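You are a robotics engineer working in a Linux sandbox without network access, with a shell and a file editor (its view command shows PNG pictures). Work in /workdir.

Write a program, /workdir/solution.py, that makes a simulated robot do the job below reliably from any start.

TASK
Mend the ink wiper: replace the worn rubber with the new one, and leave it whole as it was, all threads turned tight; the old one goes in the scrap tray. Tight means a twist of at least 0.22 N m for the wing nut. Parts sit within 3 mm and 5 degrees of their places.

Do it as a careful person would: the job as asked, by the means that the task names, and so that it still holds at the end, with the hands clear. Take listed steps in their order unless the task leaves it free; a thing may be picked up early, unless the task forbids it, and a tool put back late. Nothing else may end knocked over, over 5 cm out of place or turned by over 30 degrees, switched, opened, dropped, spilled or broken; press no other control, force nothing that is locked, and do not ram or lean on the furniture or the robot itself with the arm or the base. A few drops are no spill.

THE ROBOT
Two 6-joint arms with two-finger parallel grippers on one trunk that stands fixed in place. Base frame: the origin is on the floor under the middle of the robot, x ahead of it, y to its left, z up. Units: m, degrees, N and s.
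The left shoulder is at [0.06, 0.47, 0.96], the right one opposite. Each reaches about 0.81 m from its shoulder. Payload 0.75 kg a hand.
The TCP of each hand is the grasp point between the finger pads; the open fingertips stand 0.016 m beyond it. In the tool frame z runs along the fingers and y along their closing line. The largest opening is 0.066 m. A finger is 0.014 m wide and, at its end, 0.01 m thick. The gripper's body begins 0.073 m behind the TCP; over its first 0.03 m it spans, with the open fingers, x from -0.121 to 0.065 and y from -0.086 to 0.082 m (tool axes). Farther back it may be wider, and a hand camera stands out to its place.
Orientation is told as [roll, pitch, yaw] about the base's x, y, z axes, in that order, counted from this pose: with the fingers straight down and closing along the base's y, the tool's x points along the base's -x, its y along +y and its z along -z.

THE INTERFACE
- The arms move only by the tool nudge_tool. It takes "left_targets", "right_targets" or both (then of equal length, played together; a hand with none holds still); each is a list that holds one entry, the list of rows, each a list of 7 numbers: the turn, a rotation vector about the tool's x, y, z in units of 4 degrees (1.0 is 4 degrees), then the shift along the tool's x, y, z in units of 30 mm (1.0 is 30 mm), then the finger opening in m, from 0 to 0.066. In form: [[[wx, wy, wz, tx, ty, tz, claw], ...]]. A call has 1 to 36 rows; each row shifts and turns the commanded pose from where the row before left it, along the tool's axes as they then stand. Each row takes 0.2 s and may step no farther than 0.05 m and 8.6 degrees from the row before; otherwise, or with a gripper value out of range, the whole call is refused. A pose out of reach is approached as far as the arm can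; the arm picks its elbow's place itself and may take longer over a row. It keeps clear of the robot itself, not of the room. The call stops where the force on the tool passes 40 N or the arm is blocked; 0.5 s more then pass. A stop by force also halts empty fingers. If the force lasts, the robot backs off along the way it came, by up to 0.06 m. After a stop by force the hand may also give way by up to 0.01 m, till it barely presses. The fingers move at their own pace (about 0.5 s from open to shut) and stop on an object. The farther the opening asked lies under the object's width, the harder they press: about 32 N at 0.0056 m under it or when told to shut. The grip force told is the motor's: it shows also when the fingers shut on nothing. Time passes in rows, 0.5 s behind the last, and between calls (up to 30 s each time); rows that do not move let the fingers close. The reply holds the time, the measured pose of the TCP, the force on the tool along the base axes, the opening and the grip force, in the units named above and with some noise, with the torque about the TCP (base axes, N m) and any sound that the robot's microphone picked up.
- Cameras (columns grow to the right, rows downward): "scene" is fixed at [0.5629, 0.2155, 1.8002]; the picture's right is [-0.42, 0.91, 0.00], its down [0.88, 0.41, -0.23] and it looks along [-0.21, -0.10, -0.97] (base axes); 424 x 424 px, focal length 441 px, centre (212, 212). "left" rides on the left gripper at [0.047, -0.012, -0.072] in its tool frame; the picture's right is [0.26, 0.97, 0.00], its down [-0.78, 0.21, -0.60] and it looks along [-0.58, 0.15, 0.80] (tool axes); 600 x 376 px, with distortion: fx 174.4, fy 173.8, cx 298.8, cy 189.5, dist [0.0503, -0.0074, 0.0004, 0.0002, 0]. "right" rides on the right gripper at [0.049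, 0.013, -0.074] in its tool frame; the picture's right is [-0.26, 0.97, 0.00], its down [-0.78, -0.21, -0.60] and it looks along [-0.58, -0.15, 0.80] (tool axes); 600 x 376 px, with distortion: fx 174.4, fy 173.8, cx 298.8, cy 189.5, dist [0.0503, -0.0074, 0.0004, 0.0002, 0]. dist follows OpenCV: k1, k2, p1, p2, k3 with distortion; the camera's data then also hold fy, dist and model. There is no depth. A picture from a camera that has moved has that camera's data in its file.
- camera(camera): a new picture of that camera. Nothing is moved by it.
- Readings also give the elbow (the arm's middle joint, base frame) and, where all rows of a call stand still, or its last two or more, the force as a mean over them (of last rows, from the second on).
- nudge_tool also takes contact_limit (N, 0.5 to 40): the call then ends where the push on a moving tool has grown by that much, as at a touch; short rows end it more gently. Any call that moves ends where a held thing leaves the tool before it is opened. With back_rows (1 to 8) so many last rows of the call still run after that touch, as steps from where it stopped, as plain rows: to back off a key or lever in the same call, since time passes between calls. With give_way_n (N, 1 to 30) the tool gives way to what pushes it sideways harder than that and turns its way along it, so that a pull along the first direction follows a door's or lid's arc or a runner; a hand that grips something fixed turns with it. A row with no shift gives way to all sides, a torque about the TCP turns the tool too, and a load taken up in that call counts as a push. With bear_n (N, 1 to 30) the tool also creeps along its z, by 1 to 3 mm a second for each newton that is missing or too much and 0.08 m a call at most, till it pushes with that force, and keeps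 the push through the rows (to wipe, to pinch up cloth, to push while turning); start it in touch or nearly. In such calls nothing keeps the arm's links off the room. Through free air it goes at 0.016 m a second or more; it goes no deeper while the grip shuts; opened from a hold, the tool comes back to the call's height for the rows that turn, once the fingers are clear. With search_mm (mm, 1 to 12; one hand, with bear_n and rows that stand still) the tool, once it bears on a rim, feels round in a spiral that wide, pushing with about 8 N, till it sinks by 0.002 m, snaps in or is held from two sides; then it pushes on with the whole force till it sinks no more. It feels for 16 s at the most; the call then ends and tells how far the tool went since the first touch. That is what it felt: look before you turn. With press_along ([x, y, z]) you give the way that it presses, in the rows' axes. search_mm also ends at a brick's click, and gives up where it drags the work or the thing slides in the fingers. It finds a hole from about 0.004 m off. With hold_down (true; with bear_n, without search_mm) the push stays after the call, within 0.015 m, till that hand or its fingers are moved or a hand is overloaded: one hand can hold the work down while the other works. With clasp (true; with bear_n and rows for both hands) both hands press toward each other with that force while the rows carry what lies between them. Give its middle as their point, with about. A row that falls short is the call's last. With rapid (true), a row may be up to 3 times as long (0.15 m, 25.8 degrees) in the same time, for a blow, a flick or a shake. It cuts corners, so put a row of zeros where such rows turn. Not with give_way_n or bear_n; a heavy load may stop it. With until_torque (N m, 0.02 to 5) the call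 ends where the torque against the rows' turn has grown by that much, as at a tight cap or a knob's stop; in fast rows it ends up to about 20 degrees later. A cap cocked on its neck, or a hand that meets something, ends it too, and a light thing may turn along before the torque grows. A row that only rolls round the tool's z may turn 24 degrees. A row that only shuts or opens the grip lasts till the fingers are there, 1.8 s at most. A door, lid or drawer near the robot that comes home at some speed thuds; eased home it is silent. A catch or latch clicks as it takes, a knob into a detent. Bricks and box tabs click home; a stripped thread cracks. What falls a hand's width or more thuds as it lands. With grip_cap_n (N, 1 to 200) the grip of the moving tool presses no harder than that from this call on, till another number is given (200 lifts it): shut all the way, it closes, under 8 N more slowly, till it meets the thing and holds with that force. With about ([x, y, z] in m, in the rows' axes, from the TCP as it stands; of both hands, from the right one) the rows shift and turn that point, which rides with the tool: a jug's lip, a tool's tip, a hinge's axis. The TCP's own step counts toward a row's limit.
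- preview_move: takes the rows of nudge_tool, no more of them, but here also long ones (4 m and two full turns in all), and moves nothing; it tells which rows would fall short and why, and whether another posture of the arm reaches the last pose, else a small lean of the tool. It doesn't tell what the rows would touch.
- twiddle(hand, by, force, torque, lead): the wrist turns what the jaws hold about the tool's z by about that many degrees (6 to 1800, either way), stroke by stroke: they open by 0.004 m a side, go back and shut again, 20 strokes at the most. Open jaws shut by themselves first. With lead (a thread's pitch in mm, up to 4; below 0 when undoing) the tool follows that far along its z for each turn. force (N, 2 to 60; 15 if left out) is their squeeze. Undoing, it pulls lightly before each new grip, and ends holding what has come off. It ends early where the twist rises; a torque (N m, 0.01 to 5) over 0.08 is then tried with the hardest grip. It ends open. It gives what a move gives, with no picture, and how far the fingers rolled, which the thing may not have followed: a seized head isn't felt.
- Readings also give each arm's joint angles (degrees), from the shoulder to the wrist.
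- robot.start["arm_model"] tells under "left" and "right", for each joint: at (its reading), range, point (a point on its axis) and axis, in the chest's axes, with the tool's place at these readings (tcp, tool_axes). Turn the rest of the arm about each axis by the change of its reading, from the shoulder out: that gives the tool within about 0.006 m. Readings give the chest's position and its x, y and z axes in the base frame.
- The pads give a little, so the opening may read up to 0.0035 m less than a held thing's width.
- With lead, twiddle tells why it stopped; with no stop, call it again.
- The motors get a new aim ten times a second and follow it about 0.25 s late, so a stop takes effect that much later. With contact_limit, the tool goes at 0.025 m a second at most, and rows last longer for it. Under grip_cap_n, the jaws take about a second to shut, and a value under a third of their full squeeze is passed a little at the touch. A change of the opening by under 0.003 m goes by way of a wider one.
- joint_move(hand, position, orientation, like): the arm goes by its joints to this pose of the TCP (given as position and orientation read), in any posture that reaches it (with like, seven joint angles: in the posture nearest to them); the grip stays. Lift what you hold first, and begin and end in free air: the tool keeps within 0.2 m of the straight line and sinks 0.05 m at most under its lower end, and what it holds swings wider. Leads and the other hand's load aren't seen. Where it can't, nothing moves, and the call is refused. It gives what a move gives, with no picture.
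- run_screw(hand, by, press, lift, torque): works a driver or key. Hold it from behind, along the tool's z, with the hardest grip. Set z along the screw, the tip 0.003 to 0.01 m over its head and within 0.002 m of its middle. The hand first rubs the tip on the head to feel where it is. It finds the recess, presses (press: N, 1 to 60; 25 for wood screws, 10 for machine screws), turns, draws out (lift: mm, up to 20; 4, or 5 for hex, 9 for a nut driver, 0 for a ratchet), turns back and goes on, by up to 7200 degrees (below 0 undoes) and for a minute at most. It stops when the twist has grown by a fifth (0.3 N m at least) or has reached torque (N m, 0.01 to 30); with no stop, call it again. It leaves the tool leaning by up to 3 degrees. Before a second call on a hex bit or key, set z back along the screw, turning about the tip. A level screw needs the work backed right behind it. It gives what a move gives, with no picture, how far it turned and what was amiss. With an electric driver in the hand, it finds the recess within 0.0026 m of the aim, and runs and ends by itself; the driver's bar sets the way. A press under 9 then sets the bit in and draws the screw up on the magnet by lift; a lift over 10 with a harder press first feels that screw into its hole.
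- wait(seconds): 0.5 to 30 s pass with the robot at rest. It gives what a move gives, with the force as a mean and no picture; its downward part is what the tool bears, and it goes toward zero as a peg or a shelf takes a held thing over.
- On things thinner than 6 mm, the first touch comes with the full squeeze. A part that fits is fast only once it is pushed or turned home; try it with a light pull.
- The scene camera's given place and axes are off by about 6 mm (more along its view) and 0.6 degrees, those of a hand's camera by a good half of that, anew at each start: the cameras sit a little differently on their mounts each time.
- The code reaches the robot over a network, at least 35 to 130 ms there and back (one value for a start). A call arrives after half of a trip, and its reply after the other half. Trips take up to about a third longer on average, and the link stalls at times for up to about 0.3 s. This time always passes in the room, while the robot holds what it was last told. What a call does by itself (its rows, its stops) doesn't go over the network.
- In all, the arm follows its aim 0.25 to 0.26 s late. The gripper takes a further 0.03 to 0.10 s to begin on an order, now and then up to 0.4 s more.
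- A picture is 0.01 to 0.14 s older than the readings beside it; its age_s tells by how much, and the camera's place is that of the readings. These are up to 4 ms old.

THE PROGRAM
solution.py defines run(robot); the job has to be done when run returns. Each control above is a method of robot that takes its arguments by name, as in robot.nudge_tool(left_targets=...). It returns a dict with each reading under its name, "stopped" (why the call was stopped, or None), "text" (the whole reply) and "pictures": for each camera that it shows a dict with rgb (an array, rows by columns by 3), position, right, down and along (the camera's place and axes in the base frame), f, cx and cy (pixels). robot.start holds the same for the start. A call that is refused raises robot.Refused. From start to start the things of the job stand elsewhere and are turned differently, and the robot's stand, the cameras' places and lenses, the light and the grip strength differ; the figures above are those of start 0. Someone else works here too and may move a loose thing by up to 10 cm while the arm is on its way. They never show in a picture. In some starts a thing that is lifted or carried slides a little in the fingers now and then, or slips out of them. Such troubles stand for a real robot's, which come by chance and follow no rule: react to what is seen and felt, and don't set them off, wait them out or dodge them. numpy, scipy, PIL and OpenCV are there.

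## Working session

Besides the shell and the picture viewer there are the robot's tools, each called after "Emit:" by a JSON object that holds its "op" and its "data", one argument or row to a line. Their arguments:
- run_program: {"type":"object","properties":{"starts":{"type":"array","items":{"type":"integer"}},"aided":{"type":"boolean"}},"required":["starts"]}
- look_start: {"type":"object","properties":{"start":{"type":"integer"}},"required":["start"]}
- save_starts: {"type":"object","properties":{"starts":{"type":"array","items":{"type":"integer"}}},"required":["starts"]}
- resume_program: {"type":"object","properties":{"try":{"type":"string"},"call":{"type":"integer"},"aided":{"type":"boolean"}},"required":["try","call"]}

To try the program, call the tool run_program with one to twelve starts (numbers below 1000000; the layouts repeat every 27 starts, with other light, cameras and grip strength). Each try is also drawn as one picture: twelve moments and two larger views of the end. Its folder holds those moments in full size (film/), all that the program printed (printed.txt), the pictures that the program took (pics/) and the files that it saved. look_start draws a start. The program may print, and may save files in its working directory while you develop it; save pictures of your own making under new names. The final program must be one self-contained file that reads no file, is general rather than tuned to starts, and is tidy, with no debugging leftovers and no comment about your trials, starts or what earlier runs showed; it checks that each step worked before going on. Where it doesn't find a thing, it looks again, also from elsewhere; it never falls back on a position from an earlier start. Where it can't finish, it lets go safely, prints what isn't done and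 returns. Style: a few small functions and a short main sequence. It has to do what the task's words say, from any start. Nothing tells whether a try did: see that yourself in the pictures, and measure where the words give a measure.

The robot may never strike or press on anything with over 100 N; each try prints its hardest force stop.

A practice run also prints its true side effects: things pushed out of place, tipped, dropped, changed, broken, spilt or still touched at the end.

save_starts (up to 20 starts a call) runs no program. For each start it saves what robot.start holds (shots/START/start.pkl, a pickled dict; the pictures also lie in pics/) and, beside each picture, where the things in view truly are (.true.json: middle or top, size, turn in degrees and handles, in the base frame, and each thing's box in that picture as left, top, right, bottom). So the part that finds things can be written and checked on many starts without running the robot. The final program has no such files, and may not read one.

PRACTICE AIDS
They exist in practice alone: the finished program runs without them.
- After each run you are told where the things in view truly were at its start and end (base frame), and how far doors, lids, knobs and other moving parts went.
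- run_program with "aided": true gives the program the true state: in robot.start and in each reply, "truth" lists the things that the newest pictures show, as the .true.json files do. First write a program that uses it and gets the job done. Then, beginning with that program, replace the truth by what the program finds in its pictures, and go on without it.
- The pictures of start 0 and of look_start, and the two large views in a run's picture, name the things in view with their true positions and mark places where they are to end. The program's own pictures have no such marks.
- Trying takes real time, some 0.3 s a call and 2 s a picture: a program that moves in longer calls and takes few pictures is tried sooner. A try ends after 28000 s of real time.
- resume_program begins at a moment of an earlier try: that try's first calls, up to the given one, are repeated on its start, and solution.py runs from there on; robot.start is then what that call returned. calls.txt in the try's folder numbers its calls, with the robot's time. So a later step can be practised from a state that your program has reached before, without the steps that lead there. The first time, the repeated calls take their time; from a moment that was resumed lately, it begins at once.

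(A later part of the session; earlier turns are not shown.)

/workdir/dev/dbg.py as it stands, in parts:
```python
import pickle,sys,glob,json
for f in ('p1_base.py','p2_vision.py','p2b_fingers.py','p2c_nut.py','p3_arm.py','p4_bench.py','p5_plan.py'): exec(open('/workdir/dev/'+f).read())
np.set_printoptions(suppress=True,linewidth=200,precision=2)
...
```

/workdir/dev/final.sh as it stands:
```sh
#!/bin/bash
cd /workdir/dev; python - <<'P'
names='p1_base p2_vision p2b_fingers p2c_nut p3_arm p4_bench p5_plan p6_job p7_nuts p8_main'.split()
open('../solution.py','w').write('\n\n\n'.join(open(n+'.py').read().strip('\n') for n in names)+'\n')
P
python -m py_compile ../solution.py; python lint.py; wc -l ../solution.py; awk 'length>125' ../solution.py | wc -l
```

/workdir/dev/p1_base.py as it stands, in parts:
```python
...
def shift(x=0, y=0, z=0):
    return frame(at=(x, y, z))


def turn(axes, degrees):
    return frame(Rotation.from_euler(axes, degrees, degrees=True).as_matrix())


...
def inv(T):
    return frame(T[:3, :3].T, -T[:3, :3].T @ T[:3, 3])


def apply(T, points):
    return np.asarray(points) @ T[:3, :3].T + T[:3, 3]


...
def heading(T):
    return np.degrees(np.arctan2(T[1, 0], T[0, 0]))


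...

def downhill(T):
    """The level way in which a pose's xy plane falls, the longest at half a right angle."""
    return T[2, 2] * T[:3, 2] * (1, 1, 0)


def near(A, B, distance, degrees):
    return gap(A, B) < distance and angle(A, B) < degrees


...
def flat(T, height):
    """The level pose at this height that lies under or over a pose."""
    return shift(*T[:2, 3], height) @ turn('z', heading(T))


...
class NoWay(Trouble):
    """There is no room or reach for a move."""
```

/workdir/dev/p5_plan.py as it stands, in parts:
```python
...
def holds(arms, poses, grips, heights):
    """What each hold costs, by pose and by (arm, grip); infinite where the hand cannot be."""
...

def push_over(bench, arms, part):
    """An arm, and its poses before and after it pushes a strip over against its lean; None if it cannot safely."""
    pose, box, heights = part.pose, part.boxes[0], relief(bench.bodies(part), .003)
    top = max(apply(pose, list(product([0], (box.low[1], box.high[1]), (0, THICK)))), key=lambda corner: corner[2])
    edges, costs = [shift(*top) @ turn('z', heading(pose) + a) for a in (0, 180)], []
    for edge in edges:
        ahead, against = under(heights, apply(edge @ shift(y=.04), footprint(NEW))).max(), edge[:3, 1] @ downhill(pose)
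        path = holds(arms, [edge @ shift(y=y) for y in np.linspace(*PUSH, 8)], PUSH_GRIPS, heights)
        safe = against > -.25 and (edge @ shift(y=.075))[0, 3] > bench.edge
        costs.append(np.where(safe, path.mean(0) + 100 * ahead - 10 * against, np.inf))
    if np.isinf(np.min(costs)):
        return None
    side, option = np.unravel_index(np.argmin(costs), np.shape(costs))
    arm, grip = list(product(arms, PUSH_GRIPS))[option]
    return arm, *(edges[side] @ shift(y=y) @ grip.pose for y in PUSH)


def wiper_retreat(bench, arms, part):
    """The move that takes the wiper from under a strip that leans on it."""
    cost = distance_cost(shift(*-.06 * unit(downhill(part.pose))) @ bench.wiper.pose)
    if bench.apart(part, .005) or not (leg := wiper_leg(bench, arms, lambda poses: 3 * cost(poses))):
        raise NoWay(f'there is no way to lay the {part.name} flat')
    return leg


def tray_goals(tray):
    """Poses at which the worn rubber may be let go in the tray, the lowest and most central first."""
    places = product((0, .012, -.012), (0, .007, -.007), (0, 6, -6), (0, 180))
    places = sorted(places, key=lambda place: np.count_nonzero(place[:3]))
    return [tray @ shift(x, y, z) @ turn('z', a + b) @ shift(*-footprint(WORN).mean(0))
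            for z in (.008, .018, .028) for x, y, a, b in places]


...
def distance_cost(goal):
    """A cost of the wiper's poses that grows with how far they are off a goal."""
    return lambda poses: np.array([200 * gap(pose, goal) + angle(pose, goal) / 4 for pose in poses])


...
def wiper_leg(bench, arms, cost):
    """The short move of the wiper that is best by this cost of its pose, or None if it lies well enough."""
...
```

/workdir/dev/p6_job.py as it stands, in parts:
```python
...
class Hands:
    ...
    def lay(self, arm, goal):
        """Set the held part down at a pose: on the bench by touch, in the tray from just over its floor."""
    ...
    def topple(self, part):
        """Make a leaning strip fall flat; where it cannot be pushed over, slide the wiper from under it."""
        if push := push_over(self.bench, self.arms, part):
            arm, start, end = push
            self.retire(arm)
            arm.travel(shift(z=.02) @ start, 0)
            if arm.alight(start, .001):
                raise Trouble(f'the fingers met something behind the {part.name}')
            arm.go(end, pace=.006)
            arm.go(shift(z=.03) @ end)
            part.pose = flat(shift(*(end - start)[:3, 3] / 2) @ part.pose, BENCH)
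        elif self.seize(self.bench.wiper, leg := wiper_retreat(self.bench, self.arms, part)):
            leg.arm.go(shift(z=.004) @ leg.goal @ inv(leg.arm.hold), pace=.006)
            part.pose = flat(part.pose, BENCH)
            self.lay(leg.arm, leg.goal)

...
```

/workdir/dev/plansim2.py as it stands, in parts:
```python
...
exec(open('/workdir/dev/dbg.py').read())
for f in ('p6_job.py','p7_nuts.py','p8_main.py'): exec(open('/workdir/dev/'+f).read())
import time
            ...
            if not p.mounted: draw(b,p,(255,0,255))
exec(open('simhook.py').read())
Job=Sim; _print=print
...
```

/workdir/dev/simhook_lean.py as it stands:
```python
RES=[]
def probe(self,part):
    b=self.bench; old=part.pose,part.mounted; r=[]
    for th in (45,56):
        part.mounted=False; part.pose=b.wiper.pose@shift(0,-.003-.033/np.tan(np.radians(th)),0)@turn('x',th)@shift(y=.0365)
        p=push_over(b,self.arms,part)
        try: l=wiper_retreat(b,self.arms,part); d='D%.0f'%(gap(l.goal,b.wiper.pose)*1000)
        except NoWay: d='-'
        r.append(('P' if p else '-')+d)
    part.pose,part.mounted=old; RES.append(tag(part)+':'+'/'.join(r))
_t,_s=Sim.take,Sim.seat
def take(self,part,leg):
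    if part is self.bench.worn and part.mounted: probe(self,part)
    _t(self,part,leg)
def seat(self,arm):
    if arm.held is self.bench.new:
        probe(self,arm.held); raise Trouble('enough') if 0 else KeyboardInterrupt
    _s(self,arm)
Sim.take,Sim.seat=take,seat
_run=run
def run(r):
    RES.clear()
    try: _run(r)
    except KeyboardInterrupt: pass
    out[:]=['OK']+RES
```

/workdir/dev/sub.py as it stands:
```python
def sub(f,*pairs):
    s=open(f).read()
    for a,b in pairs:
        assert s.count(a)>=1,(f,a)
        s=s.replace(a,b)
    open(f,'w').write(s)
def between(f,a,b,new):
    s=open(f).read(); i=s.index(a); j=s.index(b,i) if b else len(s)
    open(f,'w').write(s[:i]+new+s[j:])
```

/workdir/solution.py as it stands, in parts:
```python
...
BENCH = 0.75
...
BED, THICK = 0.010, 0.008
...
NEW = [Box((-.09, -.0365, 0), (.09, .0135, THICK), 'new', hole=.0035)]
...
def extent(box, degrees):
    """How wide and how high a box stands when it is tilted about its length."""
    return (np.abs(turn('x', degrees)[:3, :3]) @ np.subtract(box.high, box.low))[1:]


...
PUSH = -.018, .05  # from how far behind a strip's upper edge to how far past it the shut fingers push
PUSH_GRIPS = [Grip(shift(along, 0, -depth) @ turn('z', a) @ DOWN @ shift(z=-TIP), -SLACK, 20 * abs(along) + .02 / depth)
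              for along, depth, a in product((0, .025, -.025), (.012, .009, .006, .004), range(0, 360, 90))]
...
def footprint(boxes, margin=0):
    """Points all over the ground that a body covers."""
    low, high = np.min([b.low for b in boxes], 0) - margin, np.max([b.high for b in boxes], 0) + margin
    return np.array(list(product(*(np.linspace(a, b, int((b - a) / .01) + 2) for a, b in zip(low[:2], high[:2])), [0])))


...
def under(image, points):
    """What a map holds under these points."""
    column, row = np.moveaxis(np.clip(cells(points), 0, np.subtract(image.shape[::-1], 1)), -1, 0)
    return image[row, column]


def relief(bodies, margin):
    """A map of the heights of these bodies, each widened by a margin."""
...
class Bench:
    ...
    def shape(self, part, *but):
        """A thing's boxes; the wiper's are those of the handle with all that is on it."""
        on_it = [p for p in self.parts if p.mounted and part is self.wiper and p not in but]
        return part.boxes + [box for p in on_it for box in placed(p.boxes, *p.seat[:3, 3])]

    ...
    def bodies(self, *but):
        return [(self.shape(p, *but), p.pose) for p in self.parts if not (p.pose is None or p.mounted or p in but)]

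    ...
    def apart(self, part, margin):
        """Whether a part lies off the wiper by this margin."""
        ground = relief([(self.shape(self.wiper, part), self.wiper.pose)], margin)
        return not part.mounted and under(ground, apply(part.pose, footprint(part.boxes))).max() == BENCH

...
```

View /workdir/dev/m0.png

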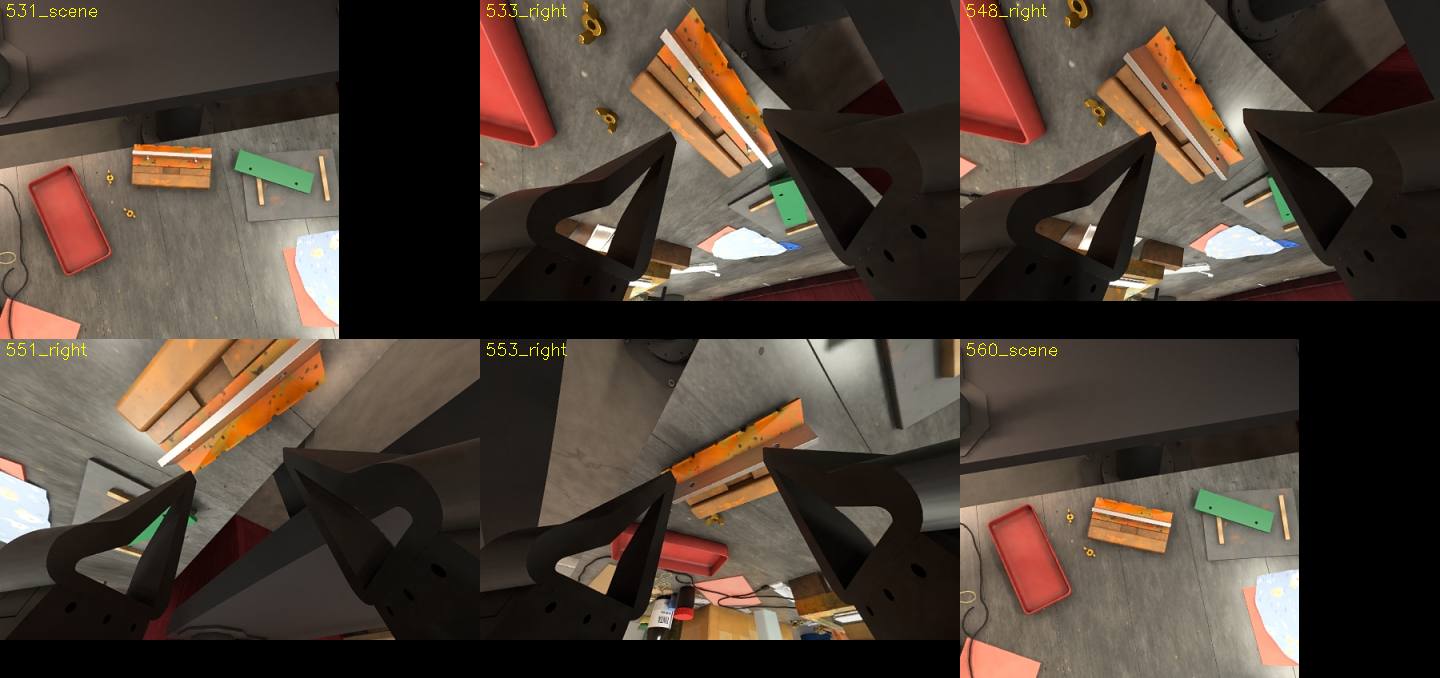

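```bash
cd /workdir/dev; python - <<'P'
from sub import *
between('p1_base.py','def downhill(','def near(A','')
between('p5_plan.py','def push_over(','def tray_goals','''def push_over(bench, arms, part):
    """An arm, and its poses before and after it pushes a strip over; None if there is no safe side for it to fall."""
    pose, box, heights = part.pose, part.boxes[0], relief(bench.bodies(part), .003)
    top = max(apply(pose, list(product([0], (box.low[1], box.high[1]), (0, THICK)))), key=lambda corner: corner[2])
    edges, costs = [shift(*top) @ turn('z', heading(pose) + a) for a in (0, 180)], []
    for edge in edges:
        ahead = under(heights, apply(edge @ shift(y=.04), footprint(NEW))).max()
        against_lean = pose[2, 2] * edge[:, 1] @ pose[:, 2]
        falls = against_lean > (-.25 if ahead < top[2] - .014 else .25)
        on_bench = (edge @ shift(y=.075))[0, 3] > bench.edge
        path = holds(arms, [edge @ shift(y=y) for y in np.linspace(*PUSH, 8)], PUSH_GRIPS, heights)
        costs.append(np.where(falls and on_bench, path.mean(0) + 100 * ahead - 10 * against_lean, np.inf))
    if np.isinf(np.min(costs)):
        return None
    side, option = np.unravel_index(np.argmin(costs), np.shape(costs))
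    arm, grip = list(product(arms, PUSH_GRIPS))[option]
    return arm, *(edges[side] @ shift(y=y) @ grip.pose for y in PUSH)


def wiper_retreat(bench, arms, part):
    """The move that takes the wiper away from the side where a strip leans on it."""
    side = np.sign((inv(bench.wiper.pose) @ part.pose)[1, 3] - .04)
    cost = distance_cost(bench.wiper.pose @ shift(y=-.06 * side))
    if bench.apart(part, .005) or not (leg := wiper_leg(bench, arms, lambda poses: 3 * cost(poses))):
        raise NoWay(f'there is no way to lay the {part.name} flat')
    return leg


''')
sub('p6_job.py',('''            part.pose = flat(part.pose, BENCH)
            self.lay(leg.arm, leg.goal)''','''            part.pose = leg.goal @ inv(self.bench.wiper.pose) @ part.pose  # unless it has fallen, it has come along
            self.lay(leg.arm, leg.goal)'''))
s=open('simhook_lean.py').read()
s=s.replace("    part.pose,part.mounted=old;","""    part.pose,part.mounted=old
    if part is b.worn:
        bar=b.bar; keep=bar.pose; w=b.wiper.pose; bar.pose=w@shift(0,-.006,.031)@turn('x',90); t=''
        for _ in range(3):
            p=push_over(b,self.arms,bar)
            if p: t+='P%+.0f'%((inv(w)@p[2]-inv(w)@p[1])[1,3]*1000); break
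            try: l=wiper_retreat(b,self.arms,bar)
            except NoWay: t+='-'; break
            t+='D'; bar.pose=l.goal@inv(b.wiper.pose)@bar.pose; b.wiper.pose=l.goal
        r.append('bar'+t); bar.pose=keep; b.wiper.pose=w
   """)
open('simhook.py','w').write(s)
P
(OMP_NUM_THREADS=1 timeout 150 python plansim2.py 1 0 0 0 1 2 3 4 5 6 7 8 9 10 11 12 > s0.txt 2>&1 &  OMP_NUM_THREADS=1 timeout 150 python plansim2.py 1 0 0 13 14 15 16 17 18 19 20 21 22 23 24 25 26 > s1.txt 2>&1; wait); cat s0.txt s1.txt | cut -c1-90; cp simhook_old.py simhook.py; ./final.sh; awk 'length>120' ../solution.py
```

```text
1_0 L5 GOOD 0 3 OK old:P-/P-/barP-68 new:P-/P- [13s]
1_2 L7 GOOD 0 3 OK old:-D30/-D60/barD- new:-D30/-D30 [10s]
1_16 L3 GOOD 0 3 OK old:-D60/PD60/barDP-68 new:-D61/PD60 [10s]
1_21 L0 GOOD 0 3 OK old:-D50/-D60/barDP-68 new:-D50/-D60 [15s]
1_22 L2 GOOD 0 3 OK old:-D50/-D50/barDP-68 new:-D50/-D50 [12s]
1_23 L5 GOOD 0 3 OK old:P-/P-/barP-68 new:P-/P- [13s]
1_24 L6 GOOD 0 3 OK old:PD45/PD45/barP-68 new:PD45/PD45 [17s]
1_25 L8 GOOD 0 3 OK old:P-/P-/barP-68 new:P-/P- [11s]
1_26 L9 GOOD 0 3 OK old:-D32/-D41/barDD- new:-D32/-D40 [13s]
1_27 L11 GOOD 0 3 OK old:-D45/--/barDP-67 new:-D45/-- [11s]
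1_28 L12 GOOD 0 3 OK old:P-/P-/barP-68 new:P-/P- [14s]
1_17 L21 GOOD 0 3 OK old:-D60/-D60/barDP-68 new:-D60/-D60 [12s]
1_18 L24 GOOD 0 3 OK old:PD54/PD41/barP-68 new:PD54/PD54 [11s]
1_19 L25 GOOD 0 3 OK old:-D61/-D51/barDP-68 new:-D61/-D51 [12s]
1_20 L26 GOOD 0 3 OK old:PD30/PD30/barP-68 new:PD30/PD30 [12s]
1_29 L15 GOOD 0 3 OK old:PD61/PD61/barP-68 new:PD61/PD61 [15s]
1_30 L18 GOOD 0 3 OK old:-D41/-D41/barDP-68 new:-D41/-D41 [12s]
1_31 L26 GOOD 0 3 OK old:PD20/P-/barP-68 new:PD20/P- [11s]
1_35 L13 GOOD 0 3 OK old:--/--/barDP-68 new:--/-- [11s]
1_36 L19 GOOD 0 3 OK old:P-/P-/barP-68 new:P-/P- [16s]
1_37 L22 GOOD 0 3 OK old:-D61/-D61/barDP-68 new:-D61/-D61 [15s]
1_39 L15 GOOD 0 3 OK old:PD54/PD54/barP-68 new:PD54/PD54 [13s]
1_40 L18 GOOD 0 3 OK old:PD32/PD32/barP-68 new:PD32/PD32 [9s]
undefined set()
unused [] []
1940 ../solution.py
0
```

```bash
cd /workdir/dev; python - <<'P'
from sub import *
sub('p5_plan.py',('on_bench = (edge @ shift(y=.075))[0, 3] > bench.edge','on_bench = (edge @ shift(y=extent(box, 0)[0] + .025))[0, 3] > bench.edge'))
P
./final.sh; awk 'length>120' ../solution.py; mkdir -p old/v39; cp p[0-9]*_*.py old/v39; cp ../solution.py old/solution_v39.py; cp simhook_old.py simhook.py; (OMP_NUM_THREADS=1 timeout 60 python plansim2.py 1 0 0 2 3 > s0.txt 2>&1 & (cp simhook_lean.py /tmp/hook.py; sed 's#simhook.py#/tmp/hook.py#' plansim2.py > /tmp/ps.py; OMP_NUM_THREADS=1 timeout 40 python /tmp/ps.py 1 0 0 2 3 > s1.txt 2>&1); wait); cut -c1-150 s0.txt s1.txt; diff old/solution_v38.py ../solution.py | grep -c '^[<>]'; grep -nE "open\(|pickle|truth|import " ../solution.py
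```

```text
undefined set()
unused [] []
1940 ../solution.py
0
1_16 L3 GOOD 0 10 Ul0.0 Ur0.0 bar:l0.0 old:r0.4 new:l0.0S bar:l0.0S nut:l0.0Sl0.0 nut:r0.0Sr0.0 OK home 0,0 [11s]
1_22 L2 GOOD 0 13 new:l1.4 W:l0.8(85,0) Ul0.0 Ur0.0 bar:l0.4 old:r0.0 new:l0.0S bar:l0.4S nut:l0.0Sl0.0 nut:r0.0Sr0.0 W:l1.1(85,0) OK home 3,1 [14s]
1_53 L2 GOOD 0 13 new:l2.5 W:l1.1(80,0) Ul0.0 Ur0.0 bar:l0.0 old:r0.4 new:l0.8S bar:l0.0S nut:l0.0Sl0.0 nut:r0.0Sr0.0 W:l1.1(80,0) OK home 4,1 [15s]
2_16 L3 GOOD 0 10 Ul0.0 Ur0.0 bar:l0.0 old:r0.4 new:l0.0S bar:l0.0S nut:l0.0Sl0.0 nut:r0.0Sr0.0 OK home 0,0 [11s]
1_16 L3 GOOD 0 3 OK old:-D60/PD60 new:-D61/PD60 [9s]
1_22 L2 GOOD 0 3 OK old:-D50/-D50 new:-D50/-D50 [11s]
1_53 L2 GOOD 0 3 OK old:-D54/-D54 new:-D54/-D54 [12s]
79
2:from collections import namedtuple
3:from itertools import product
5:import cv2
6:import numpy as np
7:from scipy.ndimage import map_coordinates, median
8:from scipy.spatial.transform import Rotation
```

Emit:
{"op": "run_program", "data": {
  "starts": [1036,1037,1038,1039,1040,1041,1042,1043,1044,1045,1046,1047]
}}

```text
start 1036: the program ran to its end; ended at 1656 s after 1428 calls; force stops 0; side effects: none; picture: runs/051_start1036/film.png
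truly, at the start (base frame, m): wiper handle middle [0.404, 0.165, 0.767], turned -93.0 degrees; new rubber middle [0.384, 0.393, 0.768], turned 83.0 degrees; clamp bar middle [0.381, 0.166, 0.772], turned -93.0 degrees; wing nut middle [0.383, 0.221, 0.785], turned -93.0 degrees; wing nut middle [0.378, 0.111, 0.785], turned -93.0 degrees; worn rubber middle [0.369, 0.167, 0.764], turned -93.0 degrees; tray top [0.465, -0.055, 0.754], turned -84.0 degrees; scrap tray middle [0.465, -0.055, 0.765], turned -84.0 degrees; spares board middle [0.452, 0.407, 0.759], turned -78.0 degrees; rubber band middle [0.509, -0.281, 0.751], turned -90.0 degrees
truly, at the end (base frame, m): wiper handle middle [0.404, 0.162, 0.767], turned -92.0 degrees; new rubber middle [0.368, 0.163, 0.764], turned -92.0 degrees; clamp bar middle [0.38, 0.163, 0.772], turned -92.0 degrees; wing nut middle [0.382, 0.218, 0.785], turned 88.0 degrees; wing nut middle [0.378, 0.108, 0.785], turned 153.0 degrees; worn rubber middle [0.466, -0.055, 0.758], turned -175.0 degrees; tray top [0.465, -0.055, 0.754], turned -84.0 degrees; cardboard sheet middle [0.425, -0.44, 0.752], turned -90.0 degrees; spares board middle [0.452, 0.407, 0.759], turned -78.0 degrees; masking tape wad middle [0.544, -0.479, 0.759], turned -138.0 degrees; ink bottle middle [0.604, -0.453, 0.822], turned -162.0 degrees; cloth scrap middle [0.576, 0.558, 0.751]; bottle cap middle [0.672, -0.495, 0.89], turned -162.0 degrees; bottle cap middle [0.606, -0.391, 0.785], turned -90.0 degrees; rubber band middle [0.509, -0.281, 0.751], turned -90.0 degrees
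The wiper is mended.

start 1037: the program ran to its end; ended at 1554 s after 1375 calls; force stops 0; side effects: none; picture: runs/051_start1037/film.png
truly, at the start (base frame, m): wiper handle middle [0.521, 0.087, 0.767], turned -110.0 degrees; new rubber middle [0.478, 0.326, 0.762], turned -179.0 degrees; clamp bar middle [0.499, 0.095, 0.772], turned -110.0 degrees; wing nut middle [0.517, 0.146, 0.785], turned -110.0 degrees; wing nut middle [0.48, 0.043, 0.785], turned -110.0 degrees; worn rubber middle [0.488, 0.099, 0.764], turned -110.0 degrees; tray top [0.522, -0.165, 0.754], turned -77.0 degrees; spares board middle [0.486, 0.349, 0.759], turned -104.0 degrees; scrap tray middle [0.522, -0.165, 0.765], turned -77.0 degrees; rubber band middle [0.559, -0.331, 0.751], turned -90.0 degrees; cloth scrap middle [0.626, 0.508, 0.751]; foam offcut middle [0.735, 0.344, 0.752]; flowered cloth middle [0.743, 0.412, 0.753]; cord offcut middle [0.611, -0.332, 0.752]
truly, at the end (base frame, m): wiper handle middle [0.521, 0.084, 0.767], turned -106.0 degrees; new rubber middle [0.487, 0.094, 0.764], turned -106.0 degrees; clamp bar middle [0.498, 0.09, 0.772], turned -106.0 degrees; wing nut middle [0.514, 0.143, 0.785], turned -101.0 degrees; wing nut middle [0.483, 0.038, 0.785], turned 71.0 degrees; worn rubber middle [0.52, -0.163, 0.758], turned -165.0 degrees; tray top [0.522, -0.165, 0.754], turned -77.0 degrees; cardboard sheet middle [0.475, -0.49, 0.752], turned -90.0 degrees; spares board middle [0.486, 0.35, 0.759], turned -104.0 degrees; bottle cap middle [0.654, -0.503, 0.89], turned -162.0 degrees; masking tape wad middle [0.594, -0.529, 0.759], turned -138.0 degrees
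The wiper is mended.

start 1038: the program ran to its end; ended at 1582 s after 1283 calls; force stops 0; side effects: none; picture: runs/051_start1038/film.png
truly, at the start (base frame, m): wiper handle middle [0.435, -0.047, 0.767], turned -43.0 degrees; new rubber middle [0.288, 0.116, 0.764], turned 91.0 degrees; clamp bar middle [0.42, -0.064, 0.772], turned -43.0 degrees; wing nut middle [0.379, -0.027, 0.785], turned -43.0 degrees; wing nut middle [0.46, -0.102, 0.785], turned -43.0 degrees; worn rubber middle [0.412, -0.073, 0.764], turned -43.0 degrees; tray top [0.416, -0.328, 0.754], turned -81.0 degrees; spares board middle [0.369, 0.217, 0.759], turned -93.0 degrees; scrap tray middle [0.416, -0.328, 0.765], turned -81.0 degrees; rubber band middle [0.458, -0.481, 0.751], turned -90.0 degrees; foam offcut middle [0.635, 0.194, 0.752]; flowered cloth middle [0.643, 0.261, 0.753]
truly, at the end (base frame, m): wiper handle middle [0.431, -0.036, 0.767], turned -48.0 degrees; new rubber middle [0.405, -0.059, 0.764], turned -48.0 degrees; clamp bar middle [0.414, -0.051, 0.772], turned -48.0 degrees; wing nut middle [0.377, -0.01, 0.785], turned 75.0 degrees; wing nut middle [0.45, -0.093, 0.785], turned 73.0 degrees; worn rubber middle [0.414, -0.329, 0.758], turned 9.0 degrees; tray top [0.416, -0.328, 0.754], turned -81.0 degrees; cardboard sheet middle [0.375, -0.64, 0.752], turned -90.0 degrees; masking tape wad middle [0.432, -0.615, 0.758], turned -115.0 degrees; rubber band middle [0.458, -0.481, 0.751], turned -90.0 degrees; rubber band middle [0.48, -0.555, 0.754], turned -90.0 degrees; bottle cap middle [0.554, -0.653, 0.89], turned -162.0 degrees; rubber band middle [0.482, -0.551, 0.752], turned -90.0 degrees; rubber band middle [0.489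, -0.55, 0.755], turned -90.0 degrees; rubber band middle [0.488, -0.549, 0.751], turned -90.0 degrees; scrap tray middle [0.416, -0.328, 0.765], turned -81.0 degrees
Beginning again: the wiper is not where it was
Beginning again: the wing nut is not where it was
The wiper is mended.

start 1039: the program ran to its end; ended at 1696 s after 1506 calls; force stops 0; side effects: sq tray was pushed out of place; picture: runs/051_start1039/film.png
truly, at the start (base frame, m): wiper handle middle [0.461, 0.078, 0.767], turned -77.0 degrees; new rubber middle [0.542, 0.386, 0.762], turned -16.0 degrees; clamp bar middle [0.438, 0.073, 0.772], turned -77.0 degrees; wing nut middle [0.425, 0.126, 0.785], turned -77.0 degrees; wing nut middle [0.451, 0.019, 0.785], turned -77.0 degrees; worn rubber middle [0.427, 0.07, 0.764], turned -77.0 degrees; tray top [0.54, -0.128, 0.754], turned -105.0 degrees; spares board middle [0.473, 0.368, 0.759], turned -101.0 degrees; scrap tray middle [0.54, -0.128, 0.765], turned -105.0 degrees; rubber band middle [0.559, -0.281, 0.751], turned -90.0 degrees; cord offcut middle [0.611, -0.282, 0.752]; rubber band middle [0.58, -0.355, 0.754], turned -90.0 degrees; rubber band middle [0.582, -0.351, 0.752], turned -90.0 degrees; rubber band middle [0.589, -0.35, 0.755], turned -90.0 degrees; rubber band middle [0.588, -0.349, 0.751], turned -90.0 degrees; jar lid middle [0.664, -0.326, 0.813], turned -90.0 degrees
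truly, at the end (base frame, m): wiper handle middle [0.459, 0.083, 0.767], turned -73.0 degrees; new rubber middle [0.426, 0.072, 0.764], turned -73.0 degrees; clamp bar middle [0.436, 0.076, 0.772], turned -73.0 degrees; wing nut middle [0.42, 0.129, 0.785], turned 108.0 degrees; wing nut middle [0.453, 0.024, 0.785], turned -165.0 degrees; worn rubber middle [0.586, -0.162, 0.758], turned 172.0 degrees; tray top [0.587, -0.167, 0.754], turned -107.0 degrees; cardboard sheet middle [0.475, -0.44, 0.752], turned -90.0 degrees; spares board middle [0.473, 0.368, 0.759], turned -101.0 degrees; cloth scrap middle [0.626, 0.558, 0.751]
Beginning again: the right arm was stopped: stopped in row 14 (right hand): the held thing left the tool; the commanded pose is now the measured one
Beginning again: the fingers met something over the worn rubber
The wiper is mended.

start 1040: the program ran to its end; ended at 1546 s after 1308 calls; force stops 0; side effects: none; picture: runs/051_start1040/film.png
truly, at the start (base frame, m): wiper handle middle [0.432, -0.008, 0.767], turned -113.0 degrees; new rubber middle [0.436, 0.32, 0.768], turned -129.0 degrees; clamp bar middle [0.41, 0.001, 0.772], turned -113.0 degrees; wing nut middle [0.431, 0.051, 0.785], turned -113.0 degrees; wing nut middle [0.389, -0.05, 0.785], turned -113.0 degrees; worn rubber middle [0.399, 0.005, 0.764], turned -113.0 degrees; tray top [0.478, -0.192, 0.754], turned -83.0 degrees; scrap tray middle [0.478, -0.192, 0.765], turned -83.0 degrees; spares board middle [0.436, 0.301, 0.759], turned -84.0 degrees; rubber band middle [0.508, -0.381, 0.751], turned -90.0 degrees
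truly, at the end (base frame, m): wiper handle middle [0.428, -0.008, 0.767], turned -109.0 degrees; new rubber middle [0.395, 0.003, 0.764], turned -109.0 degrees; clamp bar middle [0.406, -0.001, 0.772], turned -109.0 degrees; wing nut middle [0.424, 0.052, 0.785], turned 86.0 degrees; wing nut middle [0.388, -0.052, 0.785], turned 91.0 degrees; worn rubber middle [0.477, -0.193, 0.758], turned -173.0 degrees; tray top [0.478, -0.192, 0.754], turned -83.0 degrees; cardboard sheet middle [0.425, -0.54, 0.752], turned -90.0 degrees; masking tape wad middle [0.482, -0.515, 0.758], turned -115.0 degrees; bottle cap middle [0.604, -0.553, 0.89], turned -162.0 degrees; cardboard disc middle [0.533, -0.51, 0.751], turned -90.0 degrees; rubber band middle [0.508, -0.381, 0.751], turned -90.0 degrees; spares board middle [0.436, 0.301, 0.759], turned -84.0 degrees; rubber band middle [0.536, -0.563, 0.752], turned -90.0 degrees; masking tape wad middle [0.544, -0.579, 0.759], turned -138.0 degrees; ink bottle middle [0.604, -0.553, 0.822], turned -162.0 degrees
The wiper is mended.

start 1041: the program ran to its end; ended at 1420 s after 1277 calls; force stops 0; side effects: none; picture: runs/051_start1041/film.png
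truly, at the start (base frame, m): wiper handle middle [0.476, -0.076, 0.767], turned -106.0 degrees; new rubber middle [0.411, 0.22, 0.768], turned -121.0 degrees; clamp bar middle [0.454, -0.07, 0.772], turned -106.0 degrees; wing nut middle [0.469, -0.017, 0.785], turned -106.0 degrees; wing nut middle [0.439, -0.123, 0.785], turned -106.0 degrees; worn rubber middle [0.443, -0.067, 0.764], turned -106.0 degrees; tray top [0.43, -0.28, 0.754], turned -107.0 degrees; spares board middle [0.365, 0.225, 0.759], turned -94.0 degrees; scrap tray middle [0.43, -0.28, 0.765], turned -107.0 degrees; foam offcut middle [0.635, 0.244, 0.752]; flowered cloth middle [0.643, 0.311, 0.753]; rubber band middle [0.458, -0.431, 0.751], turned -90.0 degrees; cloth scrap middle [0.526, 0.408, 0.751]; cord offcut middle [0.511, -0.432, 0.752]
truly, at the end (base frame, m): wiper handle middle [0.479, -0.072, 0.767], turned -107.0 degrees; new rubber middle [0.445, -0.063, 0.764], turned -106.0 degrees; clamp bar middle [0.456, -0.066, 0.772], turned -106.0 degrees; wing nut middle [0.472, -0.013, 0.785], turned 79.0 degrees; wing nut middle [0.44, -0.119, 0.785], turned 91.0 degrees; worn rubber middle [0.426, -0.281, 0.758], turned 163.0 degrees; tray top [0.43, -0.28, 0.754], turned -107.0 degrees; cardboard sheet middle [0.375, -0.59, 0.752], turned -90.0 degrees; masking tape wad middle [0.432, -0.565, 0.758], turned -115.0 degrees; bottle cap middle [0.554, -0.603, 0.89], turned -162.0 degrees; rubber band middle [0.458, -0.431, 0.751], turned -90.0 degrees; rubber band middle [0.48, -0.505, 0.754], turned -90.0 degrees; rubber band middle [0.482, -0.501, 0.752], turned -90.0 degrees; rubber band middle [0.489, -0.5, 0.755], turned -90.0 degrees; rubber band middle [0.488, -0.499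, 0.751], turned -90.0 degrees; cardboard disc middle [0.483, -0.56, 0.751], turned -90.0 degrees
The wiper is mended.

start 1042: the program ran to its end; ended at 1594 s after 1456 calls; force stops 0; side effects: none; picture: runs/051_start1042/film.png
truly, at the start (base frame, m): wiper handle middle [0.423, 0.038, 0.767], turned -43.0 degrees; new rubber middle [0.341, 0.282, 0.769], turned 94.0 degrees; clamp bar middle [0.407, 0.021, 0.772], turned -43.0 degrees; wing nut middle [0.367, 0.058, 0.785], turned -43.0 degrees; wing nut middle [0.448, -0.016, 0.785], turned -43.0 degrees; worn rubber middle [0.4, 0.013, 0.764], turned -43.0 degrees; tray top [0.41, -0.178, 0.754], turned -106.0 degrees; spares board middle [0.382, 0.313, 0.759], turned -97.0 degrees; scrap tray middle [0.41, -0.178, 0.765], turned -106.0 degrees
truly, at the end (base frame, m): wiper handle middle [0.432, 0.031, 0.767], turned -42.0 degrees; new rubber middle [0.408, 0.005, 0.764], turned -42.0 degrees; clamp bar middle [0.416, 0.013, 0.772], turned -42.0 degrees; wing nut middle [0.375, 0.05, 0.785], turned 131.0 degrees; wing nut middle [0.457, -0.023, 0.785], turned -81.0 degrees; worn rubber middle [0.41, -0.179, 0.758], turned -15.0 degrees; tray top [0.409, -0.18, 0.754], turned -106.0 degrees; cardboard sheet middle [0.375, -0.54, 0.752], turned -90.0 degrees; masking tape wad middle [0.432, -0.515, 0.758], turned -115.0 degrees; bottle cap middle [0.554, -0.553, 0.89], turned -162.0 degrees; spares board middle [0.382, 0.313, 0.759], turned -97.0 degrees; cardboard disc middle [0.483, -0.51, 0.751], turned -90.0 degrees; rubber band middle [0.48, -0.455, 0.754], turned -90.0 degrees; rubber band middle [0.486, -0.563, 0.752], turned -90.0 degrees; rubber band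 middle [0.482, -0.451, 0.752], turned -90.0 degrees; rubber band middle [0.489, -0.45, 0.755], turned -90.0 degrees
The wiper is mended.

start 1043: the program ran to its end; ended at 1886 s after 1713 calls; force stops 0; side effects: none; picture: runs/051_start1043/film.png
truly, at the start (base frame, m): wiper handle middle [0.496, 0.107, 0.767], turned -65.0 degrees; new rubber middle [0.448, 0.448, 0.769], turned -152.0 degrees; clamp bar middle [0.474, 0.097, 0.772], turned -65.0 degrees; wing nut middle [0.451, 0.147, 0.785], turned -65.0 degrees; wing nut middle [0.498, 0.047, 0.785], turned -65.0 degrees; worn rubber middle [0.464, 0.092, 0.764], turned -65.0 degrees; tray top [0.467, -0.146, 0.754], turned -73.0 degrees; scrap tray middle [0.467, -0.146, 0.765], turned -73.0 degrees; spares board middle [0.454, 0.355, 0.759], turned -96.0 degrees; rubber band middle [0.508, -0.331, 0.751], turned -90.0 degrees; foam offcut middle [0.685, 0.344, 0.752]; cord offcut middle [0.561, -0.332, 0.752]; flowered cloth middle [0.693, 0.411, 0.753]; cloth scrap middle [0.576, 0.508, 0.751]; jar lid middle [0.614, -0.376, 0.813], turned -90.0 degrees; pigment jar middle [0.614, -0.376, 0.784], turned -90.0 degrees
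truly, at the end (base frame, m): wiper handle middle [0.487, 0.098, 0.767], turned -66.0 degrees; new rubber middle [0.455, 0.084, 0.764], turned -66.0 degrees; clamp bar middle [0.466, 0.088, 0.772], turned -66.0 degrees; wing nut middle [0.444, 0.139, 0.785], turned -65.0 degrees; wing nut middle [0.488, 0.038, 0.785], turned -105.0 degrees; worn rubber middle [0.466, -0.149, 0.758], turned 17.0 degrees; tray top [0.467, -0.147, 0.754], turned -73.0 degrees; cardboard sheet middle [0.425, -0.49, 0.752], turned -90.0 degrees; spares board middle [0.454, 0.355, 0.759], turned -96.0 degrees; bottle cap middle [0.604, -0.503, 0.89], turned -162.0 degrees; rubber band middle [0.536, -0.513, 0.752], turned -90.0 degrees; masking tape wad middle [0.544, -0.529, 0.759], turned -138.0 degrees; ink bottle middle [0.604, -0.503, 0.822], turned -162.0 degrees; rubber band middle [0.508, -0.331, 0.751], turned -90.0 degrees; cloth scrap middle [0.576, 0.508, 0.751]; bottle cap middle [0.672, -0.545, 0.89], turned -162.0 degrees
Beginning again: the left arm was stopped: stopped in row 16 (left hand): the held thing left the tool; the commanded pose is now the measured one
Beginning again: the wiper is not back in its place
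Beginning again: the left arm was stopped: stopped in row 1 (left hand): the held thing left the tool; the commanded pose is now the measured one
The wiper is mended.

start 1044: the program ran to its end; ended at 1567 s after 1320 calls; force stops 0; side effects: none; picture: runs/051_start1044/film.png
truly, at the start (base frame, m): wiper handle middle [0.426, -0.118, 0.767], turned -103.0 degrees; new rubber middle [0.372, 0.15, 0.769], turned -117.0 degrees; clamp bar middle [0.403, -0.113, 0.772], turned -103.0 degrees; wing nut middle [0.415, -0.059, 0.785], turned -103.0 degrees; wing nut middle [0.391, -0.166, 0.785], turned -103.0 degrees; worn rubber middle [0.392, -0.11, 0.764], turned -103.0 degrees; tray top [0.399, -0.327, 0.754], turned -73.0 degrees; scrap tray middle [0.399, -0.327, 0.765], turned -73.0 degrees; spares board middle [0.404, 0.185, 0.759], turned -96.0 degrees; rubber band middle [0.458, -0.481, 0.751], turned -90.0 degrees; cord offcut middle [0.511, -0.482, 0.752]; jar lid middle [0.564, -0.526, 0.813], turned -90.0 degrees; rubber band middle [0.489, -0.55, 0.755], turned -90.0 degrees; pigment jar middle [0.564, -0.526, 0.784], turned -90.0 degrees; rubber band middle [0.482, -0.551, 0.752], turned -90.0 degrees; rubber band middle [0.488, -0.549, 0.751], turned -90.0 degrees
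truly, at the end (base frame, m): wiper handle middle [0.426, -0.12, 0.767], turned -105.0 degrees; new rubber middle [0.392, -0.11, 0.764], turned -105.0 degrees; clamp bar middle [0.403, -0.113, 0.772], turned -105.0 degrees; wing nut middle [0.417, -0.06, 0.785], turned 79.0 degrees; wing nut middle [0.389, -0.167, 0.785], turned 171.0 degrees; worn rubber middle [0.395, -0.329, 0.758], turned -163.0 degrees; tray top [0.399, -0.327, 0.754], turned -73.0 degrees; cardboard sheet middle [0.375, -0.64, 0.752], turned -90.0 degrees; masking tape wad middle [0.432, -0.615, 0.758], turned -115.0 degrees; rubber band middle [0.458, -0.481, 0.751], turned -90.0 degrees; rubber band middle [0.48, -0.555, 0.754], turned -90.0 degrees; bottle cap middle [0.554, -0.653, 0.89], turned -162.0 degrees; rubber band middle [0.482, -0.551, 0.752], turned -90.0 degrees; rubber band middle [0.489, -0.55, 0.755], turned -90.0 degrees; scrap tray middle [0.399, -0.327, 0.765], turned -73.0 degrees; rubber band middle [0.488, -0.549, 0.751], turned -90.0 degrees
Beginning again: the right arm was stopped: stopped in row 14 (right hand): the held thing left the tool; the commanded pose is now the measured one
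The wiper is mended.

start 1045: the program ran to its end; ended at 1472 s after 1308 calls; force stops 0; side effects: none; picture: runs/051_start1045/film.png
truly, at the start (base frame, m): wiper handle middle [0.455, 0.078, 0.767], turned -130.0 degrees; new rubber middle [0.399, 0.392, 0.769], turned 158.0 degrees; clamp bar middle [0.437, 0.093, 0.772], turned -130.0 degrees; wing nut middle [0.472, 0.136, 0.785], turned -130.0 degrees; wing nut middle [0.402, 0.051, 0.785], turned -130.0 degrees; worn rubber middle [0.428, 0.101, 0.764], turned -130.0 degrees; tray top [0.399, -0.182, 0.754], turned -79.0 degrees; scrap tray middle [0.399, -0.182, 0.765], turned -79.0 degrees; spares board middle [0.389, 0.344, 0.759], turned -82.0 degrees; cloth scrap middle [0.526, 0.508, 0.751]; flowered cloth middle [0.643, 0.411, 0.753]; foam offcut middle [0.635, 0.344, 0.752]; jar lid middle [0.564, -0.376, 0.813], turned -90.0 degrees; pigment jar middle [0.564, -0.376, 0.784], turned -90.0 degrees
truly, at the end (base frame, m): wiper handle middle [0.451, 0.083, 0.767], turned -133.0 degrees; new rubber middle [0.425, 0.107, 0.764], turned -133.0 degrees; clamp bar middle [0.434, 0.099, 0.772], turned -133.0 degrees; wing nut middle [0.471, 0.139, 0.785], turned 179.0 degrees; wing nut middle [0.396, 0.059, 0.785], turned 171.0 degrees; worn rubber middle [0.41, -0.192, 0.758], turned -170.0 degrees; tray top [0.399, -0.183, 0.754], turned -79.0 degrees; cardboard sheet middle [0.375, -0.49, 0.752], turned -90.0 degrees; masking tape wad middle [0.432, -0.465, 0.758], turned -115.0 degrees; bottle cap middle [0.554, -0.503, 0.89], turned -162.0 degrees; spares board middle [0.388, 0.339, 0.759], turned -81.0 degrees; rubber band middle [0.486, -0.513, 0.752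], turned -90.0 degrees; masking tape wad middle [0.494, -0.529, 0.759], turned -138.0 degrees; cardboard disc middle [0.483, -0.46, 0.751], turned -90.0 degrees; rubber band middle [0.48, -0.405, 0.754], turned -90.0 degrees; ink bottle middle [0.554, -0.503, 0.822], turned -162.0 degrees
Beginning again: the left arm was stopped: stopped in row 1 (left hand): the held thing left the tool; the commanded pose is now the measured one
Beginning again: the wing nut is not where it was
The wiper is mended.

start 1046: the program ran to its end; ended at 1516 s after 1335 calls; force stops 0; side effects: none; picture: runs/051_start1046/film.png
truly, at the start (base frame, m): wiper handle middle [0.433, 0.079, 0.767], turned -90.0 degrees; new rubber middle [0.326, 0.322, 0.77], turned -91.0 degrees; clamp bar middle [0.409, 0.079, 0.772], turned -90.0 degrees; wing nut middle [0.409, 0.134, 0.785], turned -90.0 degrees; wing nut middle [0.409, 0.024, 0.785], turned -90.0 degrees; worn rubber middle [0.398, 0.079, 0.764], turned -90.0 degrees; tray top [0.398, -0.176, 0.754], turned -91.0 degrees; scrap tray middle [0.398, -0.176, 0.765], turned -91.0 degrees; spares board middle [0.362, 0.36, 0.759], turned -96.0 degrees; foam offcut middle [0.635, 0.344, 0.752]; rubber band middle [0.458, -0.331, 0.751], turned -90.0 degrees; flowered cloth middle [0.643, 0.411, 0.753]; jar lid middle [0.564, -0.376, 0.813], turned -90.0 degrees; rubber band middle [0.488, -0.399, 0.751], turned -90.0 degrees; rubber band middle [0.482, -0.401, 0.752], turned -90.0 degrees; pigment jar middle [0.564, -0.376, 0.784], turned -90.0 degrees
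truly, at the end (base frame, m): wiper handle middle [0.428, 0.078, 0.767], turned -93.0 degrees; new rubber middle [0.393, 0.08, 0.764], turned -93.0 degrees; clamp bar middle [0.404, 0.08, 0.772], turned -93.0 degrees; wing nut middle [0.407, 0.134, 0.785], turned 79.0 degrees; wing nut middle [0.401, 0.024, 0.785], turned 143.0 degrees; worn rubber middle [0.404, -0.183, 0.758], turned 178.0 degrees; tray top [0.398, -0.176, 0.754], turned -91.0 degrees; cardboard sheet middle [0.375, -0.49, 0.752], turned -90.0 degrees; masking tape wad middle [0.432, -0.465, 0.758], turned -115.0 degrees; bottle cap middle [0.554, -0.503, 0.89], turned -162.0 degrees; spares board middle [0.362, 0.36, 0.759], turned -96.0 degrees; rubber band middle [0.486, -0.513, 0.752], turned -90.0 degrees; masking tape wad middle [0.494, -0.529, 0.759], turned -138.0 degrees; cardboard disc middle [0.483, -0.46, 0.751], turned -90.0 degrees; ink bottle middle [0.554, -0.503, 0.822], turned -162.0 degrees; rubber band middle [0.489, -0.4, 0.755], turned -90.0 degrees
The wiper is mended.

start 1047: the program ran to its end; ended at 1523 s after 1390 calls; force stops 0; side effects: none; picture: runs/051_start1047/film.png
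truly, at the start (base frame, m): wiper handle middle [0.508, -0.063, 0.767], turned -104.0 degrees; new rubber middle [0.425, 0.225, 0.768], turned -117.0 degrees; clamp bar middle [0.485, -0.057, 0.772], turned -104.0 degrees; wing nut middle [0.498, -0.004, 0.785], turned -104.0 degrees; wing nut middle [0.472, -0.111, 0.785], turned -104.0 degrees; worn rubber middle [0.474, -0.055, 0.764], turned -104.0 degrees; tray top [0.462, -0.297, 0.754], turned -73.0 degrees; spares board middle [0.435, 0.205, 0.759], turned -83.0 degrees; foam offcut middle [0.685, 0.194, 0.752]; scrap tray middle [0.462, -0.297, 0.765], turned -73.0 degrees; flowered cloth middle [0.693, 0.261, 0.753]; cloth scrap middle [0.576, 0.358, 0.751]
truly, at the end (base frame, m): wiper handle middle [0.501, -0.072, 0.767], turned -102.0 degrees; new rubber middle [0.467, -0.065, 0.764], turned -102.0 degrees; clamp bar middle [0.478, -0.067, 0.772], turned -102.0 degrees; wing nut middle [0.489, -0.013, 0.785], turned 69.0 degrees; wing nut middle [0.466, -0.12, 0.785], turned 53.0 degrees; worn rubber middle [0.461, -0.292, 0.758], turned -162.0 degrees; tray top [0.462, -0.297, 0.754], turned -73.0 degrees; cardboard sheet middle [0.425, -0.64, 0.752], turned -90.0 degrees; masking tape wad middle [0.482, -0.615, 0.758], turned -115.0 degrees; rubber band middle [0.508, -0.481, 0.751], turned -90.0 degrees; rubber band middle [0.53, -0.555, 0.754], turned -90.0 degrees; rubber band middle [0.532, -0.551, 0.752], turned -90.0 degrees; bottle cap middle [0.604, -0.653, 0.89], turned -162.0 degrees; rubber band middle [0.539, -0.55, 0.755], turned -90.0 degrees; rubber band middle [0.538, -0.549, 0.751], turned -90.0 degrees; cardboard disc middle [0.533, -0.61, 0.751], turned -90.0 degrees
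The wiper is mended.
```

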